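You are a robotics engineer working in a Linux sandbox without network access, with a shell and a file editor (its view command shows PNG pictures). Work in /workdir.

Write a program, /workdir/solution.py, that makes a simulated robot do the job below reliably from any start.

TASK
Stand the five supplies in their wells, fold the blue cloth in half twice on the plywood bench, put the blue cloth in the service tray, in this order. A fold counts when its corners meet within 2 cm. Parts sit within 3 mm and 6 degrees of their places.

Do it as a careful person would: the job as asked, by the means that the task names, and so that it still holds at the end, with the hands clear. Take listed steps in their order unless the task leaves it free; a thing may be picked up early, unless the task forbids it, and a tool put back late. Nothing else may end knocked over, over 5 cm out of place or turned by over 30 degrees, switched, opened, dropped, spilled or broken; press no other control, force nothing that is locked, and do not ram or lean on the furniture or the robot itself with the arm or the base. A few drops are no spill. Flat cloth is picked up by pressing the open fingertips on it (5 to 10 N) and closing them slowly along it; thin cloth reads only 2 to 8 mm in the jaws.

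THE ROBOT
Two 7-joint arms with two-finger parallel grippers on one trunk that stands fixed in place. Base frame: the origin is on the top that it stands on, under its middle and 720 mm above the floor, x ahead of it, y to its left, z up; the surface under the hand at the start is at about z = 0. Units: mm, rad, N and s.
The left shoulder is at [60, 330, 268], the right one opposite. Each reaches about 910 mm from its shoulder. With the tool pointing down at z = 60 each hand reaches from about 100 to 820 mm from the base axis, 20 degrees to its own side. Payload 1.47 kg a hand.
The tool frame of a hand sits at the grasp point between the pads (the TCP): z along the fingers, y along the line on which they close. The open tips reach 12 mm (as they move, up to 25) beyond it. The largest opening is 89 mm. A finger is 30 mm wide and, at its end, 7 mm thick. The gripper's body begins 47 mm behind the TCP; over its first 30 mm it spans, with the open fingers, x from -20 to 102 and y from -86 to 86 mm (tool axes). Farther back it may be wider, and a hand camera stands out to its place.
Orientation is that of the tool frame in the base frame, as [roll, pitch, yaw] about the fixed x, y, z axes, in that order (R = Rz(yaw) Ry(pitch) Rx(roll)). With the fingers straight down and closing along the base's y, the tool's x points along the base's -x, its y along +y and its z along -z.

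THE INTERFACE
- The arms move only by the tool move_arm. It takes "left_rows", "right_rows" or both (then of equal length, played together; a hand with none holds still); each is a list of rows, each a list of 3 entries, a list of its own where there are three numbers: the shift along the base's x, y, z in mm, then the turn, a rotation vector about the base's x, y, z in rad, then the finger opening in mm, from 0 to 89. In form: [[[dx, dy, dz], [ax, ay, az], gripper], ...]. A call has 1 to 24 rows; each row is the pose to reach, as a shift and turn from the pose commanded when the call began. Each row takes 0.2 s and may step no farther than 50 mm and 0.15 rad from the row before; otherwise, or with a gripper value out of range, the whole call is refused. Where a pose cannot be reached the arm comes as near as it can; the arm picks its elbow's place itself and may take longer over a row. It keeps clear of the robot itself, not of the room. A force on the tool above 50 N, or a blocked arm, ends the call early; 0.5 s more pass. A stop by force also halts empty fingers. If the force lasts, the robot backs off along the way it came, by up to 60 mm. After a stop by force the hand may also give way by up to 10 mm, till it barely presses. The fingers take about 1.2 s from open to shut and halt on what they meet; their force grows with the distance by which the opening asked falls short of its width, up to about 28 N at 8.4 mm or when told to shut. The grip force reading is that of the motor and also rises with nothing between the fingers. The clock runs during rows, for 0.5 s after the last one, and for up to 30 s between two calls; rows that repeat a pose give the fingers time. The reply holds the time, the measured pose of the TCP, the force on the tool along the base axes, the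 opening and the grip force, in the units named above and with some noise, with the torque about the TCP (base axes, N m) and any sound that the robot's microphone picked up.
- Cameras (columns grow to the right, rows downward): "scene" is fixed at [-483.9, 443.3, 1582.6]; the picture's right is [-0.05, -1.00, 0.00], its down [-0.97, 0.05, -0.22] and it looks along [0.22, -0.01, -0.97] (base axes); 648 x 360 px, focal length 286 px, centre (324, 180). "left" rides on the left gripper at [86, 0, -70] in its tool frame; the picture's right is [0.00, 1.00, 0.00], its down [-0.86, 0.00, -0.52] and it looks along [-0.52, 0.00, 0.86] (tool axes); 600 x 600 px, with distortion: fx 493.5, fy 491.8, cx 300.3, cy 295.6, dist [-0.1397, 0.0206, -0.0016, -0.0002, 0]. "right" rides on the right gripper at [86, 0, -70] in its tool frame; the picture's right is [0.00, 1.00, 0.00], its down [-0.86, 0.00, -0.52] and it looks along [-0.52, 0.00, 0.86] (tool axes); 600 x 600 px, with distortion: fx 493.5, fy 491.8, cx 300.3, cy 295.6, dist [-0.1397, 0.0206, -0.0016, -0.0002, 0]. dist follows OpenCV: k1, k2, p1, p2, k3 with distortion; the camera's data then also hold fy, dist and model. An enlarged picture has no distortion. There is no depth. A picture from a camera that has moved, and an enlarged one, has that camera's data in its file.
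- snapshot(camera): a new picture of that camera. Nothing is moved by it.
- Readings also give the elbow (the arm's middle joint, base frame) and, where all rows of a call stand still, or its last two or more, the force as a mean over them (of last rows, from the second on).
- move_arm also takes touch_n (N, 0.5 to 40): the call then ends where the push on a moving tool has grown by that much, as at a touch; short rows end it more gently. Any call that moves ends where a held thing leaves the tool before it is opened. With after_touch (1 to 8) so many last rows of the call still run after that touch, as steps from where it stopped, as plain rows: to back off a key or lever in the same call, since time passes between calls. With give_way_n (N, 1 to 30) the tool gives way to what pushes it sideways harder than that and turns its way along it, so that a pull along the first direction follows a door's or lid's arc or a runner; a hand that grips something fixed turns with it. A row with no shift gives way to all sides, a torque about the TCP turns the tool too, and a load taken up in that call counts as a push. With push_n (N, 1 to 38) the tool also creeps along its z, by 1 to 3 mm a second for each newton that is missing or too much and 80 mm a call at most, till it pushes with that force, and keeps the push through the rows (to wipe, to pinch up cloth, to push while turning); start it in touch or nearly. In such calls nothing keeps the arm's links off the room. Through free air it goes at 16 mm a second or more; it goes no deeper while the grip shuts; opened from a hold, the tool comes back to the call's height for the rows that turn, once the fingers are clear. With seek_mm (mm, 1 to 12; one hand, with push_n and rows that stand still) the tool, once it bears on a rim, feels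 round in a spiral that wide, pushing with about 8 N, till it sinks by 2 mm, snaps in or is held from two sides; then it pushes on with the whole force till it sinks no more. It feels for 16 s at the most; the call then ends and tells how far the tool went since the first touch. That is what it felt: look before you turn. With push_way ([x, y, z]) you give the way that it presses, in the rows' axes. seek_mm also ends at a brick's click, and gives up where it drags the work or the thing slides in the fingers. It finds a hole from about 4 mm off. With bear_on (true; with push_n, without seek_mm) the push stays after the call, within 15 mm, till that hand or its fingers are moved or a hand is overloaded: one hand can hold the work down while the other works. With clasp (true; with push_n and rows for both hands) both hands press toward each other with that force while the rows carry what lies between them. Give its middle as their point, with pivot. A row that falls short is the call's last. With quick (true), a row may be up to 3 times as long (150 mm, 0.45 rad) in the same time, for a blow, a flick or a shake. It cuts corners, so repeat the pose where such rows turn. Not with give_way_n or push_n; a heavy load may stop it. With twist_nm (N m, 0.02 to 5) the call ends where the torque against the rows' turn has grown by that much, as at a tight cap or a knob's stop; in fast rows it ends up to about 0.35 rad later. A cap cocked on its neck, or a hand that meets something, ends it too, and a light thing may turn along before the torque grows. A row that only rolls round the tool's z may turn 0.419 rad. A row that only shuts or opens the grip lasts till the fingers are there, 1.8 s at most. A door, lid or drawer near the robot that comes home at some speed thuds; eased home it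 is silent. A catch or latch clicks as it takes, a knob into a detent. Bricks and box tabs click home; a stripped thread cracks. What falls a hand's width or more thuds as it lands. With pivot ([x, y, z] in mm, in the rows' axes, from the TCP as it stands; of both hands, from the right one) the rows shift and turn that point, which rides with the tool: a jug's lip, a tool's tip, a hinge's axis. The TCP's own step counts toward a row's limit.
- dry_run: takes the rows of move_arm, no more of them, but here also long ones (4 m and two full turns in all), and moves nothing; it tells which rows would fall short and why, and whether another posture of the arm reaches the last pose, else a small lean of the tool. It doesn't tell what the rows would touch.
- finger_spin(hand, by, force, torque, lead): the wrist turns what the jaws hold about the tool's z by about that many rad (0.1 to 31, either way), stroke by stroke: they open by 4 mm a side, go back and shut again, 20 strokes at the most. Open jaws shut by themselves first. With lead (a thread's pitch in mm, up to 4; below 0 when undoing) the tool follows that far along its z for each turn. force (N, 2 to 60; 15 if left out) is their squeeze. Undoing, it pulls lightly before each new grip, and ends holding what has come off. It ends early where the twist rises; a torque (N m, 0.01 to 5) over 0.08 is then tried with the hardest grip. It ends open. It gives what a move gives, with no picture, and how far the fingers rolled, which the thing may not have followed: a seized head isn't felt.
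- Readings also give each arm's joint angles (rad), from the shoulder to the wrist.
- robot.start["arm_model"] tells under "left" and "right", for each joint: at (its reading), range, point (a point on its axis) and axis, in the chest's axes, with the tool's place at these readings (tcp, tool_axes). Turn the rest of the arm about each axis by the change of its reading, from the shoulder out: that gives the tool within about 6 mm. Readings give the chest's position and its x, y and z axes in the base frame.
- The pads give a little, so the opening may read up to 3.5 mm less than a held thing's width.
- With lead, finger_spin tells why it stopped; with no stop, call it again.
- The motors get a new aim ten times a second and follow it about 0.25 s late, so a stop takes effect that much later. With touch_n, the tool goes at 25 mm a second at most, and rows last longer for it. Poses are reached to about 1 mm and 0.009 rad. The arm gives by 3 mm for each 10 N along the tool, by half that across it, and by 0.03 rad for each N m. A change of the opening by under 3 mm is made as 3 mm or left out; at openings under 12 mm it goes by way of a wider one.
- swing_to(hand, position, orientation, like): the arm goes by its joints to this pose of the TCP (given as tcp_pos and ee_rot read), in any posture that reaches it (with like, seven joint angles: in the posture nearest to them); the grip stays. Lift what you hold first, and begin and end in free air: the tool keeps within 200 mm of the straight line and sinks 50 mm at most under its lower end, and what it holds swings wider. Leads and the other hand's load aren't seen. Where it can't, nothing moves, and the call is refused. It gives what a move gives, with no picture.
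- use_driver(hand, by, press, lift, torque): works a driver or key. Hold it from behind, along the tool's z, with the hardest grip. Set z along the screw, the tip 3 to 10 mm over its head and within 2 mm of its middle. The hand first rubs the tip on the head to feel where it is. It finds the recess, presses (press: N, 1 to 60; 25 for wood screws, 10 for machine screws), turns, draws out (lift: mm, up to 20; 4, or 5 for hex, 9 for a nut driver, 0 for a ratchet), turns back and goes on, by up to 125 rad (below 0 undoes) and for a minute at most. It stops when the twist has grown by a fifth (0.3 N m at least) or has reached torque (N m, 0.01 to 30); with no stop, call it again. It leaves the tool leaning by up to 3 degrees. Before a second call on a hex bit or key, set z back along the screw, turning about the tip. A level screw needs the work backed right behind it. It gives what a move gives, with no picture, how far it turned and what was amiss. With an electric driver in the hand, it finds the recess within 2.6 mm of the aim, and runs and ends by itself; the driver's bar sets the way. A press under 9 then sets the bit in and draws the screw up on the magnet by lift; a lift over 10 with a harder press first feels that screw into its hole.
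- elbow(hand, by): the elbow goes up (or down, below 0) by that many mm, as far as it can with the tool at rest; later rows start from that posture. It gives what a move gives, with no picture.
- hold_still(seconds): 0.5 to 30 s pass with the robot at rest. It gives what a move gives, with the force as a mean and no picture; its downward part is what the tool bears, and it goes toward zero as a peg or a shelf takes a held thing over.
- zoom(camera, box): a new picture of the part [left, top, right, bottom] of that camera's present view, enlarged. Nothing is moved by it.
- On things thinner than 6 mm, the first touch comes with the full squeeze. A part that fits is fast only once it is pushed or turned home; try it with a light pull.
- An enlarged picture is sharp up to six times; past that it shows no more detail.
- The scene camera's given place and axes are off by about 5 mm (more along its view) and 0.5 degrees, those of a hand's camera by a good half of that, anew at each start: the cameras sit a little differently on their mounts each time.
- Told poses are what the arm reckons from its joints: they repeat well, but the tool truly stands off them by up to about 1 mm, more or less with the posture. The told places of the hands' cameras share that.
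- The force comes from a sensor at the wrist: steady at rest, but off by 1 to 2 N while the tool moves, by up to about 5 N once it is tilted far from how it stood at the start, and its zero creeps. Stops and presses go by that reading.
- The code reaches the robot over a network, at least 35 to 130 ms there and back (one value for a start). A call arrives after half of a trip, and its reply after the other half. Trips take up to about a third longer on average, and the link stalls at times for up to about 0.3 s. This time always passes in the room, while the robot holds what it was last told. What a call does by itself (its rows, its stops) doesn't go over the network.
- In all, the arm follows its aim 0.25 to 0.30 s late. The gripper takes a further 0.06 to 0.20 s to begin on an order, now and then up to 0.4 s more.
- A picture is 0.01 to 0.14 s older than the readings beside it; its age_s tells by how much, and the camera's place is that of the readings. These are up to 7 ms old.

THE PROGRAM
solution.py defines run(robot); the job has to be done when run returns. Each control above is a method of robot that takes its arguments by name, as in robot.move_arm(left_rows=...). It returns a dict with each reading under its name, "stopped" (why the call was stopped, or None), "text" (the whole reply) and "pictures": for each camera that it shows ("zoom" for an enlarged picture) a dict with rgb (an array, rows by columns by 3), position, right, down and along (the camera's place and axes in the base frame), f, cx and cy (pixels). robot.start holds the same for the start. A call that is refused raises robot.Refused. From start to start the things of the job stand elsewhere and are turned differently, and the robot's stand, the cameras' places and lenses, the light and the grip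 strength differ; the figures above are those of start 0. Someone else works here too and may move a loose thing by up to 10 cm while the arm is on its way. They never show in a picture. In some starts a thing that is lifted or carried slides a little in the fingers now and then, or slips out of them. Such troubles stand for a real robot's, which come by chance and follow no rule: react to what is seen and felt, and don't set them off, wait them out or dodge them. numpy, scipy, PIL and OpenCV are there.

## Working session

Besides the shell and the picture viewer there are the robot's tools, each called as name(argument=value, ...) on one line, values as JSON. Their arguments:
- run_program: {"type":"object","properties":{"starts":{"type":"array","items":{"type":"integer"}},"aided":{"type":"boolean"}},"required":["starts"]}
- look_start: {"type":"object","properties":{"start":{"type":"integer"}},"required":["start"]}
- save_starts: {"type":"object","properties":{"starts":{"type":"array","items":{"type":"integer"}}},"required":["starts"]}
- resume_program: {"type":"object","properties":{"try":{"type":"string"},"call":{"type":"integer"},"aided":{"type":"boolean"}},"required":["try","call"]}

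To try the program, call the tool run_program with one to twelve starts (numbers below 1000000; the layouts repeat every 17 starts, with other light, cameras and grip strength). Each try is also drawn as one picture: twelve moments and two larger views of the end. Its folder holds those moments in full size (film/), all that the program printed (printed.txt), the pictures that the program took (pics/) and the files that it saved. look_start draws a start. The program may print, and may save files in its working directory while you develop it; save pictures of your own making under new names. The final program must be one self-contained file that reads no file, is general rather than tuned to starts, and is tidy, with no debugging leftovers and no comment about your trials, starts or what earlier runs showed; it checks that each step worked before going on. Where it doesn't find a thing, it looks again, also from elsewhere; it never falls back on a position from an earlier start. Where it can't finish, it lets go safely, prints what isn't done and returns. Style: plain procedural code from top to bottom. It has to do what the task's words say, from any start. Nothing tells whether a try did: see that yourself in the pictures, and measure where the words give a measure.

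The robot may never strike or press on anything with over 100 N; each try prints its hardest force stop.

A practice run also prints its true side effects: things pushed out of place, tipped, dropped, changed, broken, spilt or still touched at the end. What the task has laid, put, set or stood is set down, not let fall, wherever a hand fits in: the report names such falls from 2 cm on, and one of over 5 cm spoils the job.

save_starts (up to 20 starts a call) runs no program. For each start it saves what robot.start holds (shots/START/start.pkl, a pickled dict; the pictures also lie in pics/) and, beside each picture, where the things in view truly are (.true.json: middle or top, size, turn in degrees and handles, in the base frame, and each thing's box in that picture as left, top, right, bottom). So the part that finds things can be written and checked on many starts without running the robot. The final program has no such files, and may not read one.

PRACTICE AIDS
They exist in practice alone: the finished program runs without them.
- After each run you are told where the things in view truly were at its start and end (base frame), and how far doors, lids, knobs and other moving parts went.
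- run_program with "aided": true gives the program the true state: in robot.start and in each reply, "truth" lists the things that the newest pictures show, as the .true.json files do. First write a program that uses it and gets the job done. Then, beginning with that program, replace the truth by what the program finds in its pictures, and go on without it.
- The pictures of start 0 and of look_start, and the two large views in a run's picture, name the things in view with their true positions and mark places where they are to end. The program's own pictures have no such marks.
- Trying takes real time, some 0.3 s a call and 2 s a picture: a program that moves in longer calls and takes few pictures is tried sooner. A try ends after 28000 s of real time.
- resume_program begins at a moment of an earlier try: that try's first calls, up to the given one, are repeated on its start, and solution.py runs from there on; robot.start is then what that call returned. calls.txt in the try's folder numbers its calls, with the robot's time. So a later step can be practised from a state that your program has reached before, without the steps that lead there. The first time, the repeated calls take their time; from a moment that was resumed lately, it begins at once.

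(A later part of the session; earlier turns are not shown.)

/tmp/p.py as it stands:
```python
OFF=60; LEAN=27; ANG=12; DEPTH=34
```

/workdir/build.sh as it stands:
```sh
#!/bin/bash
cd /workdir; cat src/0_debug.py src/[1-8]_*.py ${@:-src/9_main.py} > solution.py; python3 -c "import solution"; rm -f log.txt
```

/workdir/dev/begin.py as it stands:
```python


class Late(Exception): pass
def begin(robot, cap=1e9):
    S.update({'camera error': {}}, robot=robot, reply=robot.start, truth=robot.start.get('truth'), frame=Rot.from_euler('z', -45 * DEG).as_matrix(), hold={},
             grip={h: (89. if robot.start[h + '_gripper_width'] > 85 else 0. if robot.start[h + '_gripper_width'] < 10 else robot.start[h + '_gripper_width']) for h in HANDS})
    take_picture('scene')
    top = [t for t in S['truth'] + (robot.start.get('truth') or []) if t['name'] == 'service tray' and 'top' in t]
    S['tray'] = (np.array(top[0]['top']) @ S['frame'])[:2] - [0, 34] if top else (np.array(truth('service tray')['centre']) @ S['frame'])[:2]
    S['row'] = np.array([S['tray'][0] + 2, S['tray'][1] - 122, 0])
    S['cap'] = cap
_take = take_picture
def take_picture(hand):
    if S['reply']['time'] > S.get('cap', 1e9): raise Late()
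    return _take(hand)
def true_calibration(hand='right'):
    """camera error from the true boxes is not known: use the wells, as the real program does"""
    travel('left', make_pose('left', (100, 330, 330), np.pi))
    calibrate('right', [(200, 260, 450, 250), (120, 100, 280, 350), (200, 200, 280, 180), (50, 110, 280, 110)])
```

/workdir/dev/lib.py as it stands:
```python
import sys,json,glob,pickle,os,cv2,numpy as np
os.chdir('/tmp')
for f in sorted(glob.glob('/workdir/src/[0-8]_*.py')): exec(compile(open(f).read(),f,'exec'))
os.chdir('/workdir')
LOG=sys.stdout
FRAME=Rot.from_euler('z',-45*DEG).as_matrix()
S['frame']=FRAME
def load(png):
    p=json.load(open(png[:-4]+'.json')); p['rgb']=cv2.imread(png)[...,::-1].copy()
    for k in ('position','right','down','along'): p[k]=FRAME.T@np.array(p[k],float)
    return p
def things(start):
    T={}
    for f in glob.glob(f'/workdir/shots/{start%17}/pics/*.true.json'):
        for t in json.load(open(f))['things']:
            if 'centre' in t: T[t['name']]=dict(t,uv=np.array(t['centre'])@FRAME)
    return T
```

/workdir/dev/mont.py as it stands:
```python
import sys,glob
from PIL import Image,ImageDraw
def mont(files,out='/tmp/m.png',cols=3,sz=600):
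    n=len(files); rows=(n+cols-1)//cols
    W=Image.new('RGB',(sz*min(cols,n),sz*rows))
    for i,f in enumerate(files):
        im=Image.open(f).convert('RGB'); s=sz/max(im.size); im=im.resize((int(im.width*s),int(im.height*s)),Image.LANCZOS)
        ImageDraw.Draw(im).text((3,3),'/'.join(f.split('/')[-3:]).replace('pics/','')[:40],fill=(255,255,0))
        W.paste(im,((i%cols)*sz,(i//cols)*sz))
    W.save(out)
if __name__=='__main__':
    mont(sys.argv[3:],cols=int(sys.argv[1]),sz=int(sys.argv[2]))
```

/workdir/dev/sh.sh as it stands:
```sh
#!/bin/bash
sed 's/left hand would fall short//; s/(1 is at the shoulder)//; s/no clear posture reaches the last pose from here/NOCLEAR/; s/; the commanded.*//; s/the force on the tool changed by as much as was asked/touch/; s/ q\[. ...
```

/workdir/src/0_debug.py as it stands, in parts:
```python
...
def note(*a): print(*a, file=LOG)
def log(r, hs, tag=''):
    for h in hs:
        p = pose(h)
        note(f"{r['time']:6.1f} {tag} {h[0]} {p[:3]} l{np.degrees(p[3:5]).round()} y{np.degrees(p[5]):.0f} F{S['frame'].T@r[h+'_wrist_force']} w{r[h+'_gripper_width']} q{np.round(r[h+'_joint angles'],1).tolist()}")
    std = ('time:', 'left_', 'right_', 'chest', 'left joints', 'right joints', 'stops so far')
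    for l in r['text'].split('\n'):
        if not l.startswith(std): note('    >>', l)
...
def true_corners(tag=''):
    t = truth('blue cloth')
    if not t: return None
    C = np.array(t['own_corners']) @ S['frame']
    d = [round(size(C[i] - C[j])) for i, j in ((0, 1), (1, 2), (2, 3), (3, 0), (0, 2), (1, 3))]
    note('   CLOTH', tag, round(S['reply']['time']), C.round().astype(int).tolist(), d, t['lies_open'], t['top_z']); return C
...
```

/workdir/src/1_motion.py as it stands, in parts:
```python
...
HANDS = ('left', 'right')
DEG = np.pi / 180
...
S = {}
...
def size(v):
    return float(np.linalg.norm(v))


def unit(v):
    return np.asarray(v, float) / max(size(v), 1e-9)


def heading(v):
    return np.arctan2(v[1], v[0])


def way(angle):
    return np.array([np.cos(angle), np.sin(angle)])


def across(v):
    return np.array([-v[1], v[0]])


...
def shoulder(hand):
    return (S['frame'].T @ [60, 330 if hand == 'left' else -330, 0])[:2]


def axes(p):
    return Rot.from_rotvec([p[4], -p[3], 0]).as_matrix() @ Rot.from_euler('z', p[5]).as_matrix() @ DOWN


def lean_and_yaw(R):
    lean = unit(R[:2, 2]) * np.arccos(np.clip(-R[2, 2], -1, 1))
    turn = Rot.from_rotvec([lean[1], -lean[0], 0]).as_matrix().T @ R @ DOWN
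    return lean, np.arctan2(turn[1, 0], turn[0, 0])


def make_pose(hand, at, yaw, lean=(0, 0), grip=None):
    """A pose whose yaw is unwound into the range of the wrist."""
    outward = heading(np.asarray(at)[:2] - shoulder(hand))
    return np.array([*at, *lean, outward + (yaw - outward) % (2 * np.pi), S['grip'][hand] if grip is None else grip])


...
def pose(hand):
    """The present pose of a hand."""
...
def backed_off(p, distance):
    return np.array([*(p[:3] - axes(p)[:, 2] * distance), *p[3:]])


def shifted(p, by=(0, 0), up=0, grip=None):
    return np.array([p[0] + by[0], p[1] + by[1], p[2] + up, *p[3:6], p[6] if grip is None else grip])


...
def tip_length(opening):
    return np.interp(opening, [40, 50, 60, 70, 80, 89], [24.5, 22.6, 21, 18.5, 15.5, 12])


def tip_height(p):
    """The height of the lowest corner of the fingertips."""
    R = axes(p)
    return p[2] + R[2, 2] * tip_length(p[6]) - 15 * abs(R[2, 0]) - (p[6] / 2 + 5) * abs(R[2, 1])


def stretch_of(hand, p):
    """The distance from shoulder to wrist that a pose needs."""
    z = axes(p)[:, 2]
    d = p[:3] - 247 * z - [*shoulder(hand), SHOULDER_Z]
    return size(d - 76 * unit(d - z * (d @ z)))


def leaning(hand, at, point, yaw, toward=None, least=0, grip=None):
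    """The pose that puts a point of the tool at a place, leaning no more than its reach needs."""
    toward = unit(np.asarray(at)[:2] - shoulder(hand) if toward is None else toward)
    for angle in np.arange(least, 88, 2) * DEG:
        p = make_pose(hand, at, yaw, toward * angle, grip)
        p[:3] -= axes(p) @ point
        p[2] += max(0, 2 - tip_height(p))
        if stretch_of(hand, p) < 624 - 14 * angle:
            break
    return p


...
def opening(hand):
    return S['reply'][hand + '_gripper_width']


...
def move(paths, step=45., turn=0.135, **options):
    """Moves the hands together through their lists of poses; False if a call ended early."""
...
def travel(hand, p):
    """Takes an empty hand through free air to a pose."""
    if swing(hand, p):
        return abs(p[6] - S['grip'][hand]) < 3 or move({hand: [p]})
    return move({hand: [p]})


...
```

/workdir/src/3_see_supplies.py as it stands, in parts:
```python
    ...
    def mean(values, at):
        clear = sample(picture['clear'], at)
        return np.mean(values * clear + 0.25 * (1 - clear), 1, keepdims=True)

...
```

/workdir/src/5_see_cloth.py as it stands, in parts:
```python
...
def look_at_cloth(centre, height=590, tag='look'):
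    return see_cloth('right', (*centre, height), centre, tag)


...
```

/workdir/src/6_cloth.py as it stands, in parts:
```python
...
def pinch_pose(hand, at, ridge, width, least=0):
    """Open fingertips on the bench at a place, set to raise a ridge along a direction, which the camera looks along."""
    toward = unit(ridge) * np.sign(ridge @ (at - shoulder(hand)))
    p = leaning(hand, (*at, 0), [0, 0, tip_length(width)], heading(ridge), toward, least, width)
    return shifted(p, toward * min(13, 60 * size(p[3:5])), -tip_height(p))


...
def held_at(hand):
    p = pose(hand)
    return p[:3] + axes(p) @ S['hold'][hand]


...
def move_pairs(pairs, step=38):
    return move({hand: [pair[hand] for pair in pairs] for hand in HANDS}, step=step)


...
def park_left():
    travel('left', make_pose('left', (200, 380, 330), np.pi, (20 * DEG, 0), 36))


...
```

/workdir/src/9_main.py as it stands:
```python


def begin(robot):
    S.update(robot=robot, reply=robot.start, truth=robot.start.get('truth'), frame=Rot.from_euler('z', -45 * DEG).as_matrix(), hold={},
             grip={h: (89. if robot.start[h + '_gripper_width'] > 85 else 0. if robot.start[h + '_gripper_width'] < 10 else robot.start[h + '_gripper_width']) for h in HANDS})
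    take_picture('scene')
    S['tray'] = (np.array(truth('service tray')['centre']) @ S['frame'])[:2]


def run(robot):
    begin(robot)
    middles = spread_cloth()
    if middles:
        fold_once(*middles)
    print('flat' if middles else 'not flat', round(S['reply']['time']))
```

View /tmp/m.png

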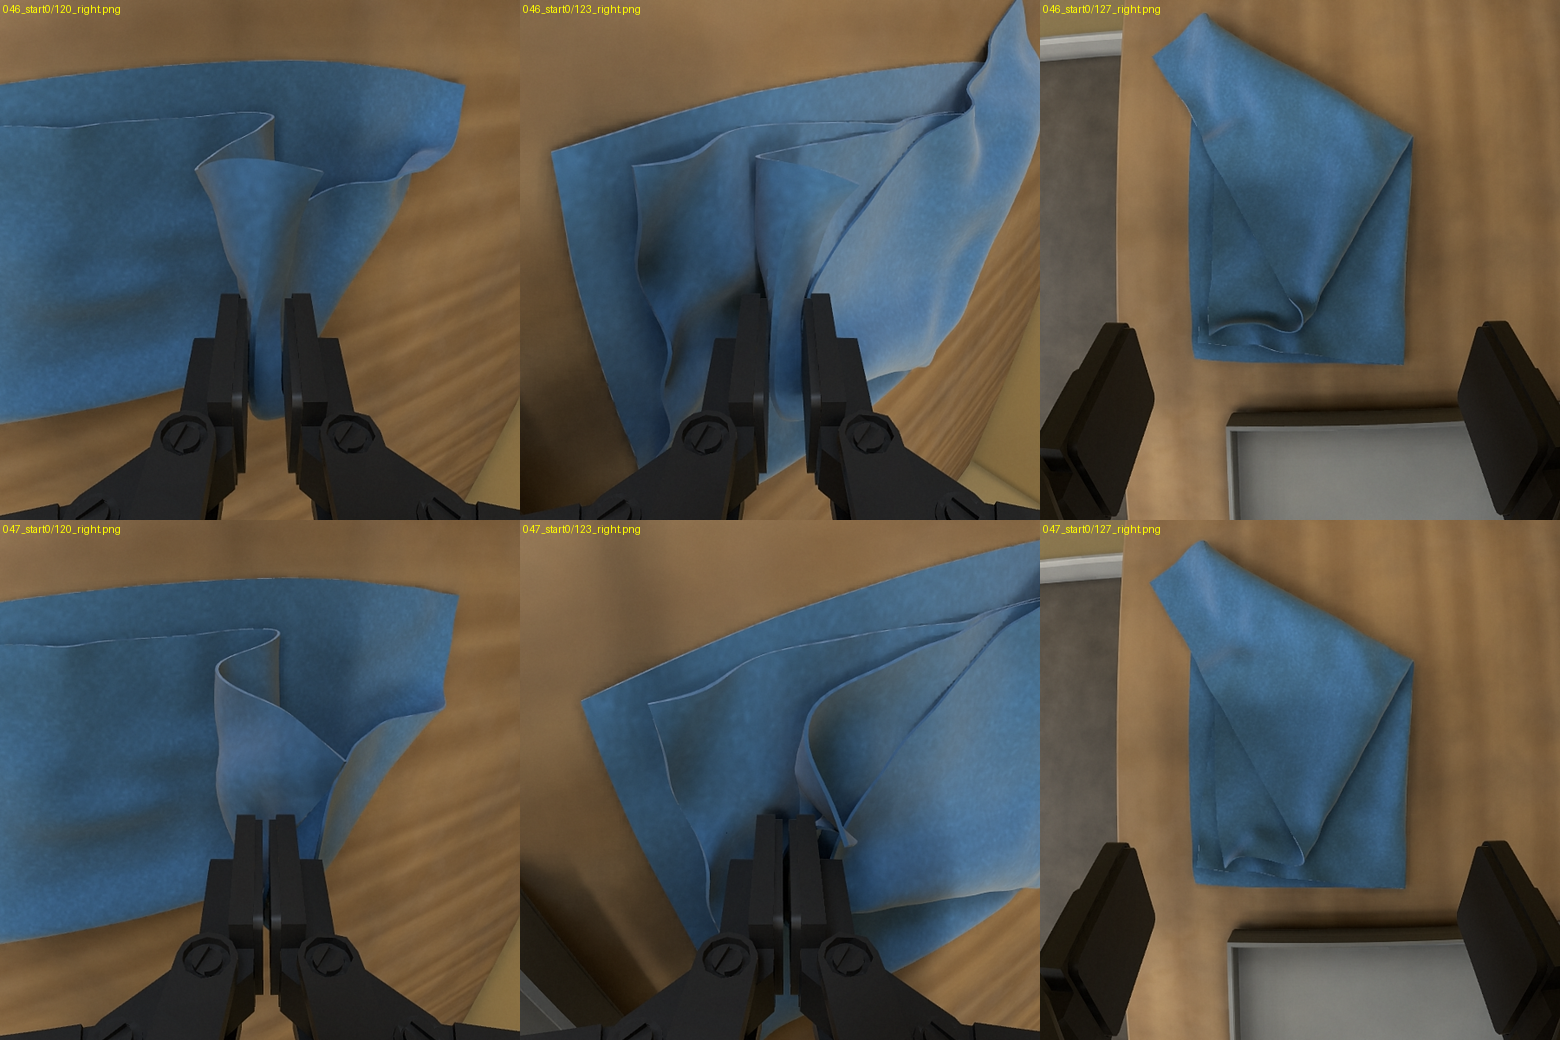

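```bash
cd /workdir; cat > dev/exp_common.py <<'EOF'


def tc(tag=''):
    take_picture('scene')
    return true_corners(tag)[:, :2]


def at_tip(hand, at, z, yaw, lean, grip=None):
    p = make_pose(hand, (*at, z), yaw, lean, grip)
    p[:3] -= axes(p) @ [0, 0, 24.5]
    return shifted(p, up=max(0, 2 - tip_height(p)))


def rolled(p, inward, width, roll):
    """The pose with another opening and roll that has the inner fingertip where it is in p."""
    side = np.sign(axes(p)[:2, 1] @ inward)
    tip = p[:3] + axes(p) @ [0, side * (p[6] / 2 + 3), tip_length(p[6])]
    R = Rot.from_rotvec(axes(p)[:, 0] * side * -roll).as_matrix() @ axes(p)
    lean, yaw = lean_and_yaw(R)
    return np.array([*(tip - R @ [0, side * (max(width, 5) / 2 + 3), tip_length(width)]), *lean, p[5] + (yaw - p[5] + np.pi) % (2 * np.pi) - np.pi, width])


def scoop(poses, inward, step, push=5):
    roll = lambda w: min(np.arctan2(step, w + 7), 10 * DEG)
    poses = {h: rolled(p, inward[h], p[6], -roll(p[6])) for h, p in poses.items()}
    move({h: [shifted(p, up=45), shifted(p, up=10)] for h, p in poses.items()}, step=30)
    move({h: [shifted(pose(h), 0.03 * k * U) for k in range(4)] for h in poses}, push_n=push)
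    for h in poses:
        p = pose(h); R = axes(p); side = np.sign(R[:2, 1] @ inward[h])
        note('   down', h, 'inner', p[:3] + R @ [0, side * (p[6] / 2 + 3), tip_length(p[6])], 'outer', p[:3] + R @ [0, -side * (p[6] / 2 + 3), tip_length(p[6])], 'torque', (S['frame'].T @ S['reply'][h + '_ft_torque']).round(3).tolist())
    rows = {}
    for h in poses:
        p = pose(h)
        rows[h] = [rolled(p, inward[h], w, roll(p[6]) - roll(w)) for w in [*np.linspace(p[6], 6, 10)[1:], 0, 0]]
    move(rows, push_n=push)
    for h in poses:
        S['hold'][h] = np.array([-np.clip(axes(pose(h))[2, 0] * 40, -12, 12), 0, 22])
    move({h: [shifted(pose(h), up=14)] for h in poses})
    note('   pinched', {h: opening(h) for h in poses})
EOF
cat > dev/exp_e5.py <<'EOF'


def press(at, yaw, force=6):
    move({'right': [at_tip('right', at, z, yaw, (0, 0), 6) for z in (50, 14)]})
    move({'right': [shifted(pose('right'), 0.03 * k * U) for k in range(5)]}, push_n=force)
    move({'right': [shifted(pose('right'), up=50)]})


def run(robot):
    begin(robot)
    travel('left', make_pose('left', (100, 420, 330), np.pi, (20 * DEG, 0), 36))
    C = tc('start')
    tip, goal = C[3], C[2]
    p = pinch_pose('right', tip - V * OFF - U * (DEPTH - 23), -V, 46)
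    note('pose', p[:3], p[3:6] / DEG)
    travel('right', shifted(p, up=110))
    scoop({'right': p}, {'right': -U}, STEP)
    start = held_at('right')[:2]
    end = goal + U * (tip[0] - start[0] + 2) + V * (start[1] - tip[1])
    path = [at_tip('right', start + (end - start) * s, z, 270 * DEG, U * a * DEG) for s, z, a in ((0.05, 45, 0), (0.22, 100, 10), (0.52, 128, 25))]
    move({'right': path}, step=20)
    tc('top'); take_picture('right')
    move({'right': [at_tip('right', start + (end - start) * s, z, 270 * DEG, U * a * DEG) for s, z, a in ((0.8, 100, LEAN), (0.96, 48, LEAN), (1, 16, LEAN))]}, step=20)
    tc('placed'); take_picture('right')
    p = pose('right'); y = np.array([np.cos(LEAN * DEG), np.sin(LEAN * DEG)])
    opened = [shifted(p, -U * w * 0.25, y[1] * w / 2, w) for w in (12, 22, 32, 44, 44)]
    move({'right': opened + [backed_off(opened[-1], 30), backed_off(opened[-1], 90)]}, step=15)
    outline = look_at_cloth(goal + [85, -85], 330, 'square')
EOF
echo "OFF, DEPTH, STEP, LEAN = 80, 36, 3, 25" > /tmp/p.py; ./build.sh dev/begin.py dev/exp_common.py /tmp/p.py dev/exp_e5.py
python3 - <<'EOF'
import sys; sys.path.insert(0,'/workdir/dev')
from lib import *
exec(open('/workdir/dev/exp_common.py').read())
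S['grip']={'left':40,'right':40}
p=pinch_pose('right',np.array([850.,217]),-V,46)
for w,r in ((46,0),(46,-0.06),(20,-0.11)):
    q=rolled(p,-U,w,r); R=axes(q); print(q, [ (q[:3]+R@[0,s*(w/2+3),tip_length(w)]) for s in (1,-1)])
EOF
```

```text
[850.  218.3  23.9   0.    0.    4.7  46. ] [array([876. , 219.1,   0.5]), array([824. , 219.1,   0.5])]
[848.6 218.2  25.4   0.1   0.    4.7  46. ] [array([875.9, 219. ,   3.6]), array([824. , 219.1,   0.5])]
[834.2 218.2  26.3   0.1   0.    4.7  20. ] [array([849.8, 219. ,   3.4]), array([824. , 219.1,   0.5])]
```

```bash
cd /workdir; sed -i 's/side \* -roll/side * roll/' dev/exp_common.py; ./build.sh dev/begin.py dev/exp_common.py /tmp/p.py dev/exp_e5.py
```

```text
(no output)
```

resume_program(try="042_start0", call=83, aided=true)

```text
start 0: the program ran to its end; ended at 200 s after 19 calls; force stops 0; side effects: none; picture: runs/048_start0/film.png
truly, at the start (base frame, mm): contact spray can middle [162.0, -55.0, 62.0], turned 104.0 degrees; flux bottle middle [249.0, 13.0, 47.0], turned -58.0 degrees; solder tube middle [131.0, 18.0, 47.0], turned -116.0 degrees; paste jar middle [175.0, 136.0, 36.0], turned -151.0 degrees; blue cloth middle [616.0, -557.0, 20.0], its own corners [[680.0, -662.0, 4.0], [686.0, -559.0, 2.0], [576.0, -476.0, 1.0], [577.0, -641.0, 5.0]], 24% lying open; plywood bench top [134.0, -219.0, 0.0], turned 135.0 degrees; service tray top [370.0, -153.0, 4.0], turned 135.0 degrees; service tray middle [346.0, -177.0, 15.0], turned 135.0 degrees; supplies mat middle [203.0, 25.0, 6.0], turned 136.0 degrees
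truly, at the end (base frame, mm): contact spray can middle [162.0, -55.0, 62.0], turned 104.0 degrees; flux bottle middle [249.0, 13.0, 47.0], turned -58.0 degrees; solder tube middle [131.0, 18.0, 47.0], turned -116.0 degrees; glue tube middle [242.0, 77.0, 42.0], turned 148.0 degrees; paste jar middle [175.0, 136.0, 36.0], turned -151.0 degrees; blue cloth middle [614.0, -293.0, 7.0], its own corners [[568.0, -189.0, 9.0], [596.0, -172.0, 10.0], [589.0, -158.0, 2.0], [765.0, -287.0, 1.0]], 35% lying open; plywood bench top [134.0, -219.0, 0.0], turned 135.0 degrees; service tray top [370.0, -153.0, 4.0], turned 135.0 degrees; service tray middle [346.0, -177.0, 15.0], turned 135.0 degrees; supplies mat middle [203.0, 25.0, 6.0], turned 136.0 degrees
```

```bash
cd /workdir; r=$(ls runs | tail -1); grep -E "CLOTH|pinched|>>|down|pose" runs/$r/log.txt | dev/sh.sh 170; python3 dev/mont.py 3 480 runs/$r/pics/*_right.png; ls runs/$r/pics/*right.png
```

```text
   CLOTH start 170 [[858, 296, 12], [543, 298, 9], [529, 304, 2], [864, 298, 2]] [315, 17, 335, 12, 330, 321] 0.51 16.0
pose [851.1 221.   24.3] [  0.   4. 270.]
   down right inner [824.2 223.5   4.3] outer [876.2 223.5   1.4] torque [0.042, -0.028, -0.03]
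   pinched {'right': 1.9}
   CLOTH top 190 [[689, 291, 101], [543, 298, 9], [529, 304, 2], [859, 296, 11]] [172, 17, 330, 193, 188, 316] 0.41 132.0
   CLOTH placed 193 [[537, 269, 15], [543, 300, 10], [528, 305, 2], [745, 337, 1]] [32, 18, 219, 219, 39, 206] 0.34 37.0
   CLOTH square 200 [[535, 268, 9], [543, 300, 10], [528, 305, 2], [744, 338, 1]] [33, 18, 218, 220, 38, 205] 0.35 35.0
runs/048_start0/pics/108_right.png
runs/048_start0/pics/121_right.png
runs/048_start0/pics/124_right.png
runs/048_start0/pics/128_right.png
```

```bash
cd /workdir; r=$(ls runs | tail -1); python3 dev/mont.py 3 480 runs/$r/pics/12*_right.png; python3 - <<'EOF'
import cv2
im=cv2.imread('/workdir/runs/048_start0/film.png'); print(im.shape)
EOF
ls runs/048_start0/film; tail -22 runs/048_start0/calls.txt | cut -c1-150
```

```text
(1000, 1280, 3)
00_168s.png
01_169s.png
02_169s.png
03_170s.png
04_170s.png
05_186s.png
06_186s.png
07_190s.png
08_190s.png
09_193s.png
10_193s.png
11_200s.png
81 167.6 s swing_to
82 168.4 s move_arm
83 168.6 s snapshot
84 168.7 s snapshot
85 170.0 s swing_to
86 170.3 s snapshot
87 173.7 s swing_to
88 175.0 s move_arm
89 176.7 s move_arm
90 178.2 s move_arm
91 185.9 s move_arm
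92 187.3 s move_arm
93 190.2 s move_arm
94 190.4 s snapshot
95 190.5 s snapshot
96 193.2 s move_arm
97 193.3 s snapshot
98 193.4 s snapshot
99 196.5 s move_arm
100 198.9 s swing_to
101 200.3 s move_arm
102 200.4 s snapshot
```

View /tmp/m.png

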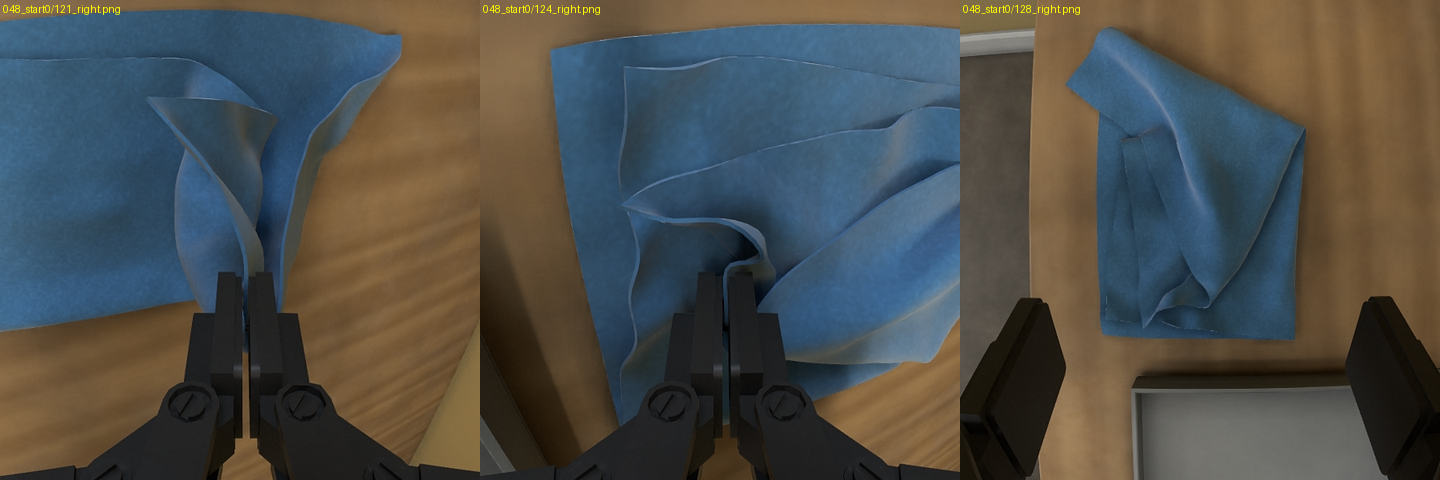

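```bash
cd /workdir; cat > dev/exp_e6.py <<'EOF'


def state(h, inward, tag):
    p = pose(h); R = axes(p); side = np.sign(R[:2, 1] @ inward); w = opening(h)
    note('   at', tag, w, 'inner', (p[:3] + R @ [0, side * w / 2, tip_length(w)])[[0, 2]], 'outer', (p[:3] + R @ [0, -side * w / 2, tip_length(w)])[[0, 2]],
         'F', S['frame'].T @ S['reply'][h + '_wrist_force'], 'T', (S['frame'].T @ S['reply'][h + '_ft_torque']).round(2).tolist())


def run(robot):
    begin(robot)
    travel('left', make_pose('left', (100, 420, 330), np.pi, (20 * DEG, 0), 36))
    C = tc('start'); tip = C[3]; h = 'right'
    p = make_pose(h, (800, 60, 24), 270 * DEG, (0, 0), 46)
    travel(h, shifted(p, up=60))
    move({h: [shifted(p, up=8)]}); state(h, -U, 'free')
    move({h: [shifted(pose(h), 0.03 * k * U) for k in range(4)]}, push_n=5); state(h, -U, 'bench')
    move({h: [shifted(pose(h), up=50)]})
    for off, outer, roll, push in TESTS:
        p = make_pose(h, (tip[0] + outer - 23, tip[1] - off, 24), 270 * DEG, (0, 0), 46)
        p = rolled(p, -U, 46, -roll * DEG)
        move({h: [shifted(p, up=50), shifted(p, up=10)]}); state(h, -U, 'free')
        for w in (46, 38, 30, 22, 14, 0):
            move({h: [rolled(pose(h), -U, w + 0.01 * k, 0) for k in range(4)]}, push_n=push); state(h, -U, w)
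            robot.zoom(camera=h, box=[200, 250, 400, 450])
        move({h: [shifted(pose(h), -U * 5, up=30)]}); state(h, -U, 'up'); robot.zoom(camera=h, box=[150, 150, 450, 450])
        move({h: [shifted(pose(h), U * 5, up=-33)] + [shifted(pose(h), U * (5 + w / 2), -33, w) for w in (12, 20, 28, 36, 46)]})
        move({h: [shifted(pose(h), up=50)]}); robot.zoom(camera=h, box=[150, 150, 450, 450]); tc('after')
EOF
echo "TESTS = [(60, 8, 2.5, 7), (110, -4, 1.5, 7)]" > /tmp/p.py; ./build.sh dev/begin.py dev/exp_common.py /tmp/p.py dev/exp_e6.py
```

```text
(no output)
```

resume_program(try="042_start0", call=83, aided=true)

```text
start 0: the program ran to its end; ended at 212 s after 46 calls; force stops 2, the hardest at 50 N; side effects: none; picture: runs/049_start0/film.png
truly, at the start (base frame, mm): contact spray can middle [162.0, -55.0, 62.0], turned 104.0 degrees; flux bottle middle [249.0, 13.0, 47.0], turned -58.0 degrees; solder tube middle [131.0, 18.0, 47.0], turned -116.0 degrees; paste jar middle [175.0, 136.0, 36.0], turned -151.0 degrees; blue cloth middle [616.0, -557.0, 20.0], its own corners [[680.0, -662.0, 4.0], [686.0, -559.0, 2.0], [576.0, -476.0, 1.0], [577.0, -641.0, 5.0]], 24% lying open; plywood bench top [134.0, -219.0, 0.0], turned 135.0 degrees; service tray top [370.0, -153.0, 4.0], turned 135.0 degrees; service tray middle [346.0, -177.0, 15.0], turned 135.0 degrees; supplies mat middle [203.0, 25.0, 6.0], turned 136.0 degrees
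truly, at the end (base frame, mm): contact spray can middle [162.0, -55.0, 62.0], turned 104.0 degrees; flux bottle middle [249.0, 13.0, 47.0], turned -58.0 degrees; solder tube middle [131.0, 18.0, 47.0], turned -116.0 degrees; glue tube middle [242.0, 77.0, 42.0], turned 148.0 degrees; paste jar middle [175.0, 136.0, 36.0], turned -151.0 degrees; blue cloth middle [644.0, -334.0, 3.0], its own corners [[811.0, -401.0, 18.0], [595.0, -172.0, 9.0], [589.0, -158.0, 2.0], [815.0, -405.0, 2.0]], 49% lying open; plywood bench top [134.0, -219.0, 0.0], turned 135.0 degrees; service tray top [370.0, -153.0, 4.0], turned 135.0 degrees; supplies mat middle [203.0, 25.0, 6.0], turned 136.0 degrees
```

```bash
cd /workdir; r=$(ls runs | tail -1); grep -E "CLOTH|pinched|>>|   at" runs/$r/log.txt | dev/sh.sh 170; python3 dev/mont.py 8 195 runs/$r/pics/*zoom*.png; ls runs/$r/pics/ | head -8
```

```text
   CLOTH start 170 [[858, 296, 12], [543, 298, 9], [529, 304, 2], [864, 298, 2]] [315, 17, 335, 12, 330, 321] 0.51 16.0
   at free 46.7 inner [777.2   8.8] outer [823.9   9. ] F [-0.2 -0.4  1.3] T [0.05, -0.04, 0.01]
   at bench 46.7 inner [777.2   0.4] outer [823.9   0.6] F [ 0.2 -0.6  1.4] T [0.05, 0.06, 0.01]
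    >> right hand : row 5 (row 5: the arm is stretched; short by 5.0 mm and 0.0 rad)
   at free 46.7 inner [823.9  51. ] outer [870.5  48.8] F [-0.4 -0.3  0.9] T [0.04, -0.08, 0.0]
   at 46 46.7 inner [823.9  38.7] outer [870.5  36.5] F [ 0.1 -0.6  0.5] T [0.07, 0.0, 0.0]
   at 38 37.6 inner [824.1  30.7] outer [861.7  28.9] F [ 0.1 -0.5  0.2] T [0.06, 0.01, 0.0]
   at 30 29.6 inner [823.  24.] outer [852.6  22.6] F [-0.1 -1.1  0.2] T [0.14, -0.01, 0.0]
   at 22 21.7 inner [823.1  16.8] outer [844.7  15.7] F [ 0.  -0.7  0.5] T [0.08, 0.0, 0.01]
   at 14 13.7 inner [822.6   9.2] outer [836.3   8.5] F [ 0.  -0.8  0.8] T [0.12, -0.01, -0.01]
   at 0 0.0 inner [825.1   2.2] outer [825.1   2.2] F [ 0.1 -0.8  4.1] T [0.1, -0.01, 0.0]
   at up 0.0 inner [819.3  28.6] outer [819.3  28.6] F [ 0.1 -1.2  0.6] T [0.16, -0.01, 0.0]
    >> stopped in row 3 (right hand): the force on the tool passed its limit at 50 N (the readings are from after the stop)
   CLOTH after 195 [[853, 296, 20], [543, 298, 9], [529, 304, 2], [862, 299, 2]] [310, 17, 333, 21, 324, 319] 0.51 20.0
   at free 46.0 inner [814.9  11.6] outer [860.9  10.3] F [-0.1 -0.6  0. ] T [0.08, -0.01, 0.0]
   at 46 46.0 inner [815.6   2.2] outer [861.5   0.9] F [-0.1 -0.7  3.8] T [0.06, 0.07, 0.0]
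   at 38 38.4 inner [815.4   1.6] outer [853.8   0.6] F [-0.1 -1.   5.6] T [0.07, 0.13, 0.0]
   at 30 28.1 inner [817.4   2.3] outer [845.5   1.5] F [ 0.1 -1.1  7.2] T [0.01, 0.12, 0.02]
   at 22 21.7 inner [816.7   2.5] outer [838.4   2. ] F [ 0.6 -1.   6.4] T [0.04, 0.07, 0.0]
   at 14 12.9 inner [817.8   2.7] outer [830.7   2.4] F [ 1.6 -0.3  6.6] T [0.06, 0.06, 0.0]
   at 0 6.1 inner [816.3   2.6] outer [822.4   2.4] F [ 1.4 -0.4  6.2] T [0.04, 0.01, 0.0]
   at up 4.9 inner [809.1  26.1] outer [814.   25.9] F [ 0.1 -0.5  0.6] T [0.06, 0.02, 0.0]
    >> stopped in row 3 (right hand): the force on the tool passed its limit at 50 N (the readings are from after the stop)
   CLOTH after 211 [[857, 290, 18], [542, 299, 9], [528, 305, 2], [863, 290, 2]] [315, 17, 335, 17, 330, 321] 0.49 18.0
108_right.json
108_right.png
109_scene.json
109_scene.png
111_scene.json
111_scene.png
120_zoom.json
120_zoom.png
```

View /tmp/m.png

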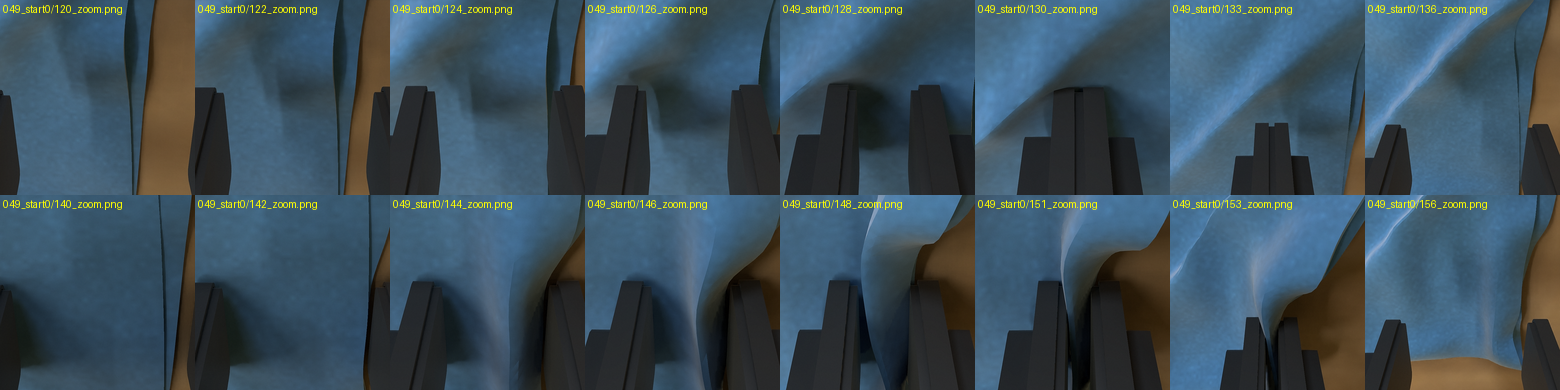

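```bash
cd /workdir; python3 - <<'EOF'
s=open('dev/exp_common.py').read()
i=s.index('def scoop(')
s=s[:i]+'''def state(h, inward, tag):
    p = pose(h); R = axes(p); side = np.sign(R[:2, 1] @ inward); w = opening(h)
    note('   at', tag, h, w, 'inner', (p[:3] + R @ [0, side * w / 2, tip_length(w)]), 'outer', (p[:3] + R @ [0, -side * w / 2, tip_length(w)])[2].round(1),
         'F', S['frame'].T @ S['reply'][h + '_wrist_force'], 'T', (S['frame'].T @ S['reply'][h + '_ft_torque']).round(2).tolist())


def scoop(poses, inward, roll, push=7):
    poses = {h: rolled(p, inward[h], p[6], -roll * DEG) for h, p in poses.items()}
    move({h: [shifted(p, up=45), shifted(p, up=7)] for h, p in poses.items()}, step=30)
    move({h: [shifted(pose(h), 0.03 * k * U) for k in range(9)] for h in poses}, push_n=push)
    for h in poses: state(h, inward[h], 'down')
    move({h: [rolled(pose(h), inward[h], w, 0) for w in [poses[h][6], *np.linspace(poses[h][6], 6, 10), 0, 0]] for h in poses}, push_n=push)
    for h in poses:
        state(h, inward[h], 'shut')
        S['hold'][h] = np.array([-np.clip(axes(pose(h))[2, 0] * 40, -12, 12), 0, 22])
    move({h: [shifted(pose(h), up=14)] for h in poses})
    note('   pinched', {h: opening(h) for h in poses})
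'''
open('dev/exp_common.py','w').write(s)
EOF
sed -i 's/if stretch_of(hand, p) < 624 - 14 \* angle/if stretch_of(hand, p) < 620 - 10 * angle/' src/1_motion.py
echo "OFF, DEPTH, STEP, LEAN = 82, 38, 2, 25" > /tmp/p.py; ./build.sh dev/begin.py dev/exp_common.py /tmp/p.py dev/exp_e5.py
```

```text
(no output)
```

resume_program(try="042_start0", call=83, aided=true)

```text
start 0: the program ran to its end; ended at 196 s after 19 calls; force stops 0; side effects: none; picture: runs/050_start0/film.png
truly, at the start (base frame, mm): contact spray can middle [162.0, -55.0, 62.0], turned 104.0 degrees; flux bottle middle [249.0, 13.0, 47.0], turned -58.0 degrees; solder tube middle [131.0, 18.0, 47.0], turned -116.0 degrees; paste jar middle [175.0, 136.0, 36.0], turned -151.0 degrees; blue cloth middle [616.0, -557.0, 20.0], its own corners [[680.0, -662.0, 4.0], [686.0, -559.0, 2.0], [576.0, -476.0, 1.0], [577.0, -641.0, 5.0]], 24% lying open; plywood bench top [134.0, -219.0, 0.0], turned 135.0 degrees; service tray top [370.0, -153.0, 4.0], turned 135.0 degrees; service tray middle [346.0, -177.0, 15.0], turned 135.0 degrees; supplies mat middle [203.0, 25.0, 6.0], turned 136.0 degrees
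truly, at the end (base frame, mm): contact spray can middle [162.0, -55.0, 62.0], turned 104.0 degrees; flux bottle middle [249.0, 13.0, 47.0], turned -58.0 degrees; solder tube middle [131.0, 18.0, 47.0], turned -116.0 degrees; glue tube middle [242.0, 77.0, 42.0], turned 148.0 degrees; paste jar middle [175.0, 136.0, 36.0], turned -151.0 degrees; blue cloth middle [591.0, -276.0, 7.0], its own corners [[585.0, -167.0, 9.0], [601.0, -172.0, 5.0], [592.0, -160.0, 1.0], [597.0, -169.0, 17.0]], 26% lying open; plywood bench top [134.0, -219.0, 0.0], turned 135.0 degrees; service tray top [370.0, -153.0, 4.0], turned 135.0 degrees; service tray middle [346.0, -177.0, 15.0], turned 135.0 degrees; supplies mat middle [203.0, 25.0, 6.0], turned 136.0 degrees
```

```bash
cd /workdir; r=$(ls runs | tail -1); grep -E "CLOTH|pinched|>>|   at|pose" runs/$r/log.txt | dev/sh.sh 170; python3 dev/mont.py 3 440 $(ls runs/$r/pics/*_right.png | tail -3)
```

```text
   CLOTH start 170 [[858, 296, 12], [543, 298, 9], [529, 304, 2], [864, 298, 2]] [315, 17, 335, 12, 330, 321] 0.51 16.0
pose [849.1 219.   24.3] [  0.   4. 270.]
   at down right 47.1 inner [827.3 221.    2.7] outer 1.1 F [-0.8 -2.2  6.8] T [-0.05, 0.06, -0.04]
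   at shut right 8.4 inner [826.7 222.3   2.9] outer 2.6 F [ 1.  -1.   7.2] T [0.06, 0.09, 0.0]
   pinched {'right': 8.4}
   CLOTH top 186 [[662, 293, 143], [547, 299, 9], [532, 305, 1], [730, 257, 90]] [177, 18, 222, 93, 193, 205] 0.3 146.0
   CLOTH placed 189 [[533, 293, 18], [547, 302, 9], [532, 305, 1], [584, 298, 35]] [19, 17, 63, 54, 21, 46] 0.26 45.0
   CLOTH square 196 [[532, 296, 9], [547, 303, 5], [532, 305, 1], [542, 303, 17]] [17, 16, 19, 15, 13, 13] 0.26 47.0
```

View /tmp/m.png

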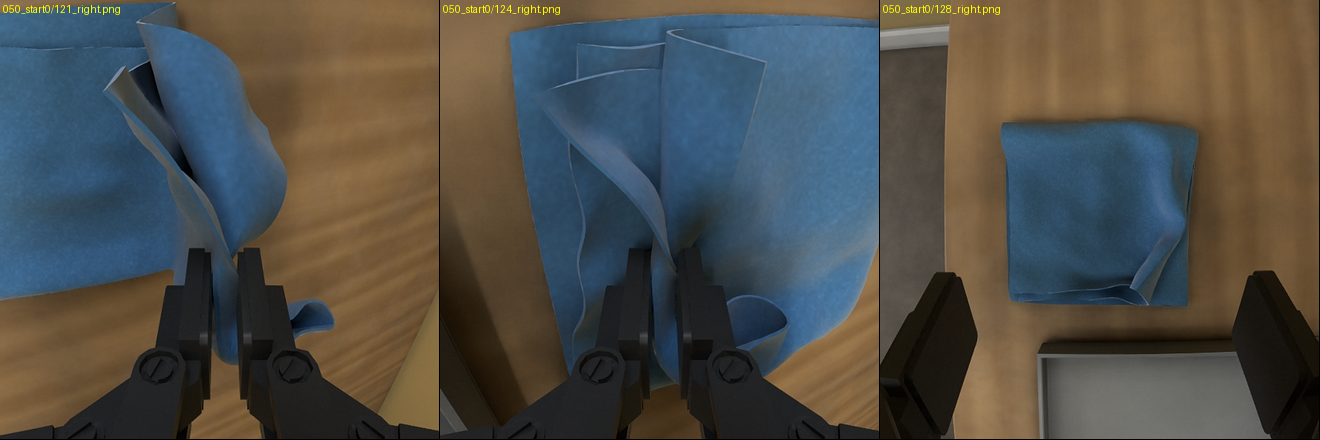

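```bash
cd /workdir; cat >> dev/exp_common.py <<'EOF'


def holding(hand, at, z, yaw, lean=(0, 0), grip=None):
    """The pose with the fingertips at a place; it leans outward on top of the given lean as far as its reach needs."""
    outward = unit(at - shoulder(hand))
    for angle in np.arange(0, 70, 1) * DEG:
        p = make_pose(hand, (*at, z), yaw, lean + outward * angle, grip)
        p[:3] -= axes(p) @ S['hold'].get(hand, [0, 0, 22])
        p[2] += max(0, 2 - tip_height(p))
        if stretch_of(hand, p) < 620 - 10 * size(p[3:5]):
            break
    return p


def scoop_pose(hand, at, ridge, least, width=46):
    """Skews the ridge toward the arm's direction where the reach needs it. The camera is on the side the ridge points to."""
    outward = unit(at - shoulder(hand))
    for skew in range(0, 50, 5):
        r = way(heading(ridge) + np.sign(across(ridge) @ outward) * np.sign(ridge @ outward + 0.5) * skew * DEG)
        for lean in np.arange(least, 42 if r @ outward > 0.6 else max(least, 26) + 1, 2) * DEG:
            p = make_pose(hand, (*at, 0), heading(-r), r * lean, width)
            p[:3] -= axes(p) @ [np.sign(lean) * -min(13, 60 * abs(lean)), 0, tip_length(width)]
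            p[2] -= tip_height(p)
            if stretch_of(hand, p) < 620 - 10 * abs(lean):
                note('   scoop', hand, at, 'skew', skew, 'lean', round(lean / DEG)); return p


def release(inward, width=40):
    move({h: [rolled(pose(h), inward[h], w, 0) for w in (12, 20, 28, width, width)] for h in inward})
    move({h: [shifted(pose(h), up=z) for z in (10, 45)] for h in inward})


def shots(tag):
    for h in HANDS: take_picture(h)
EOF
cat > dev/exp_e7.py <<'EOF'


def run(robot):
    begin(robot)
    edge = S['edge'] = S['tray'][1] + 248
    C = tc('start')
    tip, crest = C[2], np.array([531., 135.])
    along = unit(crest - tip); inward = across(along)
    poses = {'left': scoop_pose('left', tip + along * 13 + inward * 16, along, 20), 'right': scoop_pose('right', crest - along * 13 + inward * 14, along, -8)}
    for h in HANDS[::-1]: travel(h, shifted(poses[h], up=110))
    ways = {h: across(way(poses[h][5] + np.pi)) for h in HANDS}
    scoop(poses, ways, 2)
    at = {h: held_at(h)[:2] for h in HANDS}
    offset = {h: at[h] - tip for h in HANDS}
    line = at['right'] - at['left']; turn0 = heading(along)
    yaws = {h: pose(h)[5] - turn0 for h in HANDS}; leans = {h: size(poses[h][3:5]) * s for h, s in zip(HANDS, (1, -1))}
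    note('   offsets', offset, yaws, leans)

    def pair(left, z, turn, roll=0):
        where = {'left': left, 'right': left + way(heading(line) - turn0 + turn) * size(line)}
        return {h: holding(h, where[h], z, turn + yaws[h], way(turn + yaws[h] + np.pi) * leans[h] + across(way(turn)) * roll * DEG) for h in HANDS}
    u = S['tray'][0] + 165
    place = lambda v: np.array([u, v])
    move_pairs([pair(at['left'], 60, turn0)]); tc('lifted'); shots('lifted')
    if VARIANT == 'B1':
        move_pairs([pair(at['left'] + [40, -10], 180, turn0), pair(at['left'] + [50, -80], 300, turn0 / 2), pair(place(edge - 300), 335, 0)])
        tc('up')
        move_pairs([pair(place(edge + v), z, 0, r) for v, z, r in ((-300, 320, 0), (-265, 285, 0), (-50, 110, 0), (20, 60, 0))], 30)
        tc('dragged')
        move_pairs([pair(place(edge + v), z, 0) for v, z in ((-30, 85), (-150, 85))], 30)
        ahead, roll = -1, 0
    else:
        if VARIANT == 'edge':
            move_pairs([pair(at['left'] + [40, -10], 180, turn0), pair(at['left'] + [50, 0], 320, turn0 / 2), pair(place(edge + 35), 345, 0)])
            tc('up')
            move_pairs([pair(place(edge + v), z, 0) for v, z in ((35, 55), (-200, 55), (-300, 110))], 40)
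        else:
            move_pairs([pair(at['left'] + [0, -10], 160, turn0), pair(place(edge - 130), 240, turn0 * 0.6), pair(place(edge - 220), 240, turn0 * 0.2), pair(place(edge - 300), 200, 0), pair(place(edge - 380), 120, 0)])
        tc('dragged')
        ahead, roll = 1, -25
        v = tc()[[0, 3], 1].mean()
        move_pairs([pair(place(v + dv), z, 0, r) for dv, z, r in ((-230, 115, -10), (-110, 100, -20))], 30)
    C = tc('over'); shots('over')
    goal = C[[0, 3]].mean(0); goal[1] = C[3, 1]
    end = goal + [offset['left'] @ along, -ahead * (offset['left'] @ inward)]
    move_pairs([pair(end - V * ahead * back, z, 0, roll) for back, z in ((40, 60), (8, 24), (0, 8))], 25)
    tc('placed'); shots('placed')
    if roll:
        for h in HANDS: S['o' + h] = [shifted(pose(h), V * w * 0.25, np.sin(25 * DEG) * w / 2, w) for w in (12, 22, 32, 44, 44)]
        move({h: S['o' + h] + [shifted(S['o' + h][-1], V * 15, 30), shifted(S['o' + h][-1], V * 25, 70)] for h in HANDS}, step=15)
    else:
        release({h: V for h in HANDS})
    move({'left': [backed_off(shifted(pose('left'), up=40), 70)]})
    park_left()
    look_at_cloth(goal + [85, -85 * ahead], 330, 'square')
EOF
cat > dev/show.sh <<'EOF'
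#!/bin/bash
# show.sh n cols size : log digest and the last n hand pictures of the newest run
cd /workdir; r=${RUN:-$(ls runs | tail -1)}; grep -E "CLOTH|pinched|>>|   at|   scoop|   note|rror" runs/$r/log.txt runs/$r/printed.txt -h | dev/sh.sh 150
python3 dev/mont.py ${2:-4} ${3:-380} $(ls runs/$r/pics/*_{left,right,zoom}.png 2>/dev/null | sort | tail -${1:-4})
EOF
chmod +x dev/show.sh; echo "VARIANT = 'B1'" > /tmp/p.py; ./build.sh dev/begin.py dev/exp_common.py /tmp/p.py dev/exp_e7.py
python3 - <<'EOF'
import sys; sys.path.insert(0,'/workdir/dev')
from lib import *
exec(open('/workdir/dev/exp_common.py').read())
S['grip']={'left':40,'right':40}
for h,at,l in (('left',(545,291),20),('right',(545,148),-8)):
    p=scoop_pose(h,np.array(at,float),-V,l); R=axes(p); print(p[:3],p[3:6]/DEG,[p[:3]+R@[x,0,tip_length(46)] for x in (-15,15)])
EOF
```

```text
   scoop left [545. 291.] skew 35 lean 22
[546.9 288.3  27.3] [ 12.6 -18.  125. ] [array([543.9, 292.5,   0. ]), array([559.9, 269.7,  11.2])]
   scoop right [545. 148.] skew 0 lean -8
[545.  153.   25.2] [-0.  8. 90.] [array([545. , 171.2,   4.2]), array([545. , 141.4,   0. ])]
```

```bash
cd /workdir; sed -i 's/< 620 - 10 \* /< 624 - 14 * /' src/1_motion.py dev/exp_common.py; ./build.sh dev/begin.py dev/exp_common.py /tmp/p.py dev/exp_e7.py
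```

```text
(no output)
```

resume_program(try="042_start0", call=83, aided=true)

```text
start 0: the program ran to its end; ended at 222 s after 34 calls; force stops 0; side effects: none; picture: runs/051_start0/film.png
truly, at the start (base frame, mm): contact spray can middle [162.0, -55.0, 62.0], turned 104.0 degrees; flux bottle middle [249.0, 13.0, 47.0], turned -58.0 degrees; solder tube middle [131.0, 18.0, 47.0], turned -116.0 degrees; paste jar middle [175.0, 136.0, 36.0], turned -151.0 degrees; blue cloth middle [616.0, -557.0, 20.0], its own corners [[680.0, -662.0, 4.0], [686.0, -559.0, 2.0], [576.0, -476.0, 1.0], [577.0, -641.0, 5.0]], 24% lying open; plywood bench top [134.0, -219.0, 0.0], turned 135.0 degrees; service tray top [370.0, -153.0, 4.0], turned 135.0 degrees; service tray middle [346.0, -177.0, 15.0], turned 135.0 degrees; supplies mat middle [203.0, 25.0, 6.0], turned 136.0 degrees
truly, at the end (base frame, mm): contact spray can middle [162.0, -55.0, 62.0], turned 104.0 degrees; flux bottle middle [249.0, 13.0, 47.0], turned -58.0 degrees; solder tube middle [131.0, 18.0, 47.0], turned -116.0 degrees; paste jar middle [175.0, 136.0, 36.0], turned -151.0 degrees; blue cloth middle [583.0, -317.0, 6.0], its own corners [[485.0, -304.0, 1.0], [487.0, -302.0, 13.0], [476.0, -314.0, 5.0], [460.0, -315.0, 1.0]], 27% lying open; plywood bench top [134.0, -219.0, 0.0], turned 135.0 degrees; service tray top [370.0, -153.0, 4.0], turned 135.0 degrees; service tray middle [346.0, -177.0, 15.0], turned 135.0 degrees; supplies mat middle [203.0, 25.0, 6.0], turned 136.0 degrees
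```

```bash
cd /workdir; dev/show.sh 7 4 380
```

```text
   CLOTH start 169 [[858, 296, 12], [543, 298, 9], [529, 304, 2], [864, 298, 2]] [315, 17, 335, 12, 330, 321] 0.51 16.0
   scoop left [545.1 291.3] skew 30 lean 26
   scoop right [544.8 148.2] skew 0 lean -8
   at down left 46.0 inner [576.  288.8   8.1] outer 6.7 F [-1.5  0.2  6.5] T [-0.11, 0.16, 0.0]
   at down right 47.1 inner [568.6 157.5   3.7] outer 2.3 F [-1.6 -3.2  7.2] T [-0.03, 0.21, 0.06]
   at shut left 6.1 inner [577.4 286.6   7.8] outer 7.6 F [-0.4 -1.8  7. ] T [-0.1, -0.11, 0.01]
   at shut right 2.7 inner [568.1 160.5   3.3] outer 3.2 F [-1.1  1.1  7.5] T [-0.01, 0.01, -0.01]
   pinched {'left': 2.7, 'right': 2.7}
   CLOTH lifted 192 [[849, 293, 14], [563, 303, 69], [553, 311, 52], [855, 295, 3]] [291, 21, 306, 13, 299, 300] 0.44 74.0
   CLOTH up 198 [[575, 88, 19], [526, 65, 343], [522, 57, 325], [545, 70, 21]] [328, 20, 305, 35, 312, 323] 0.06 350.0
   CLOTH dragged 202 [[561, 134, 5], [528, 383, 69], [520, 375, 51], [552, 108, 1]] [259, 21, 274, 28, 249, 284] 0.44 72.0
   CLOTH over 204 [[562, 134, 5], [527, 213, 94], [519, 205, 77], [552, 108, 1]] [124, 20, 128, 28, 110, 142] 0.29 99.0
   CLOTH placed 207 [[555, 132, 1], [559, 141, 17], [550, 133, 2], [546, 106, 1]] [19, 19, 27, 28, 5, 40] 0.26 25.0
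   CLOTH square 222 [[558, 128, 1], [558, 131, 13], [559, 115, 5], [548, 103, 1]] [12, 18, 17, 27, 14, 32] 0.27 27.0
```

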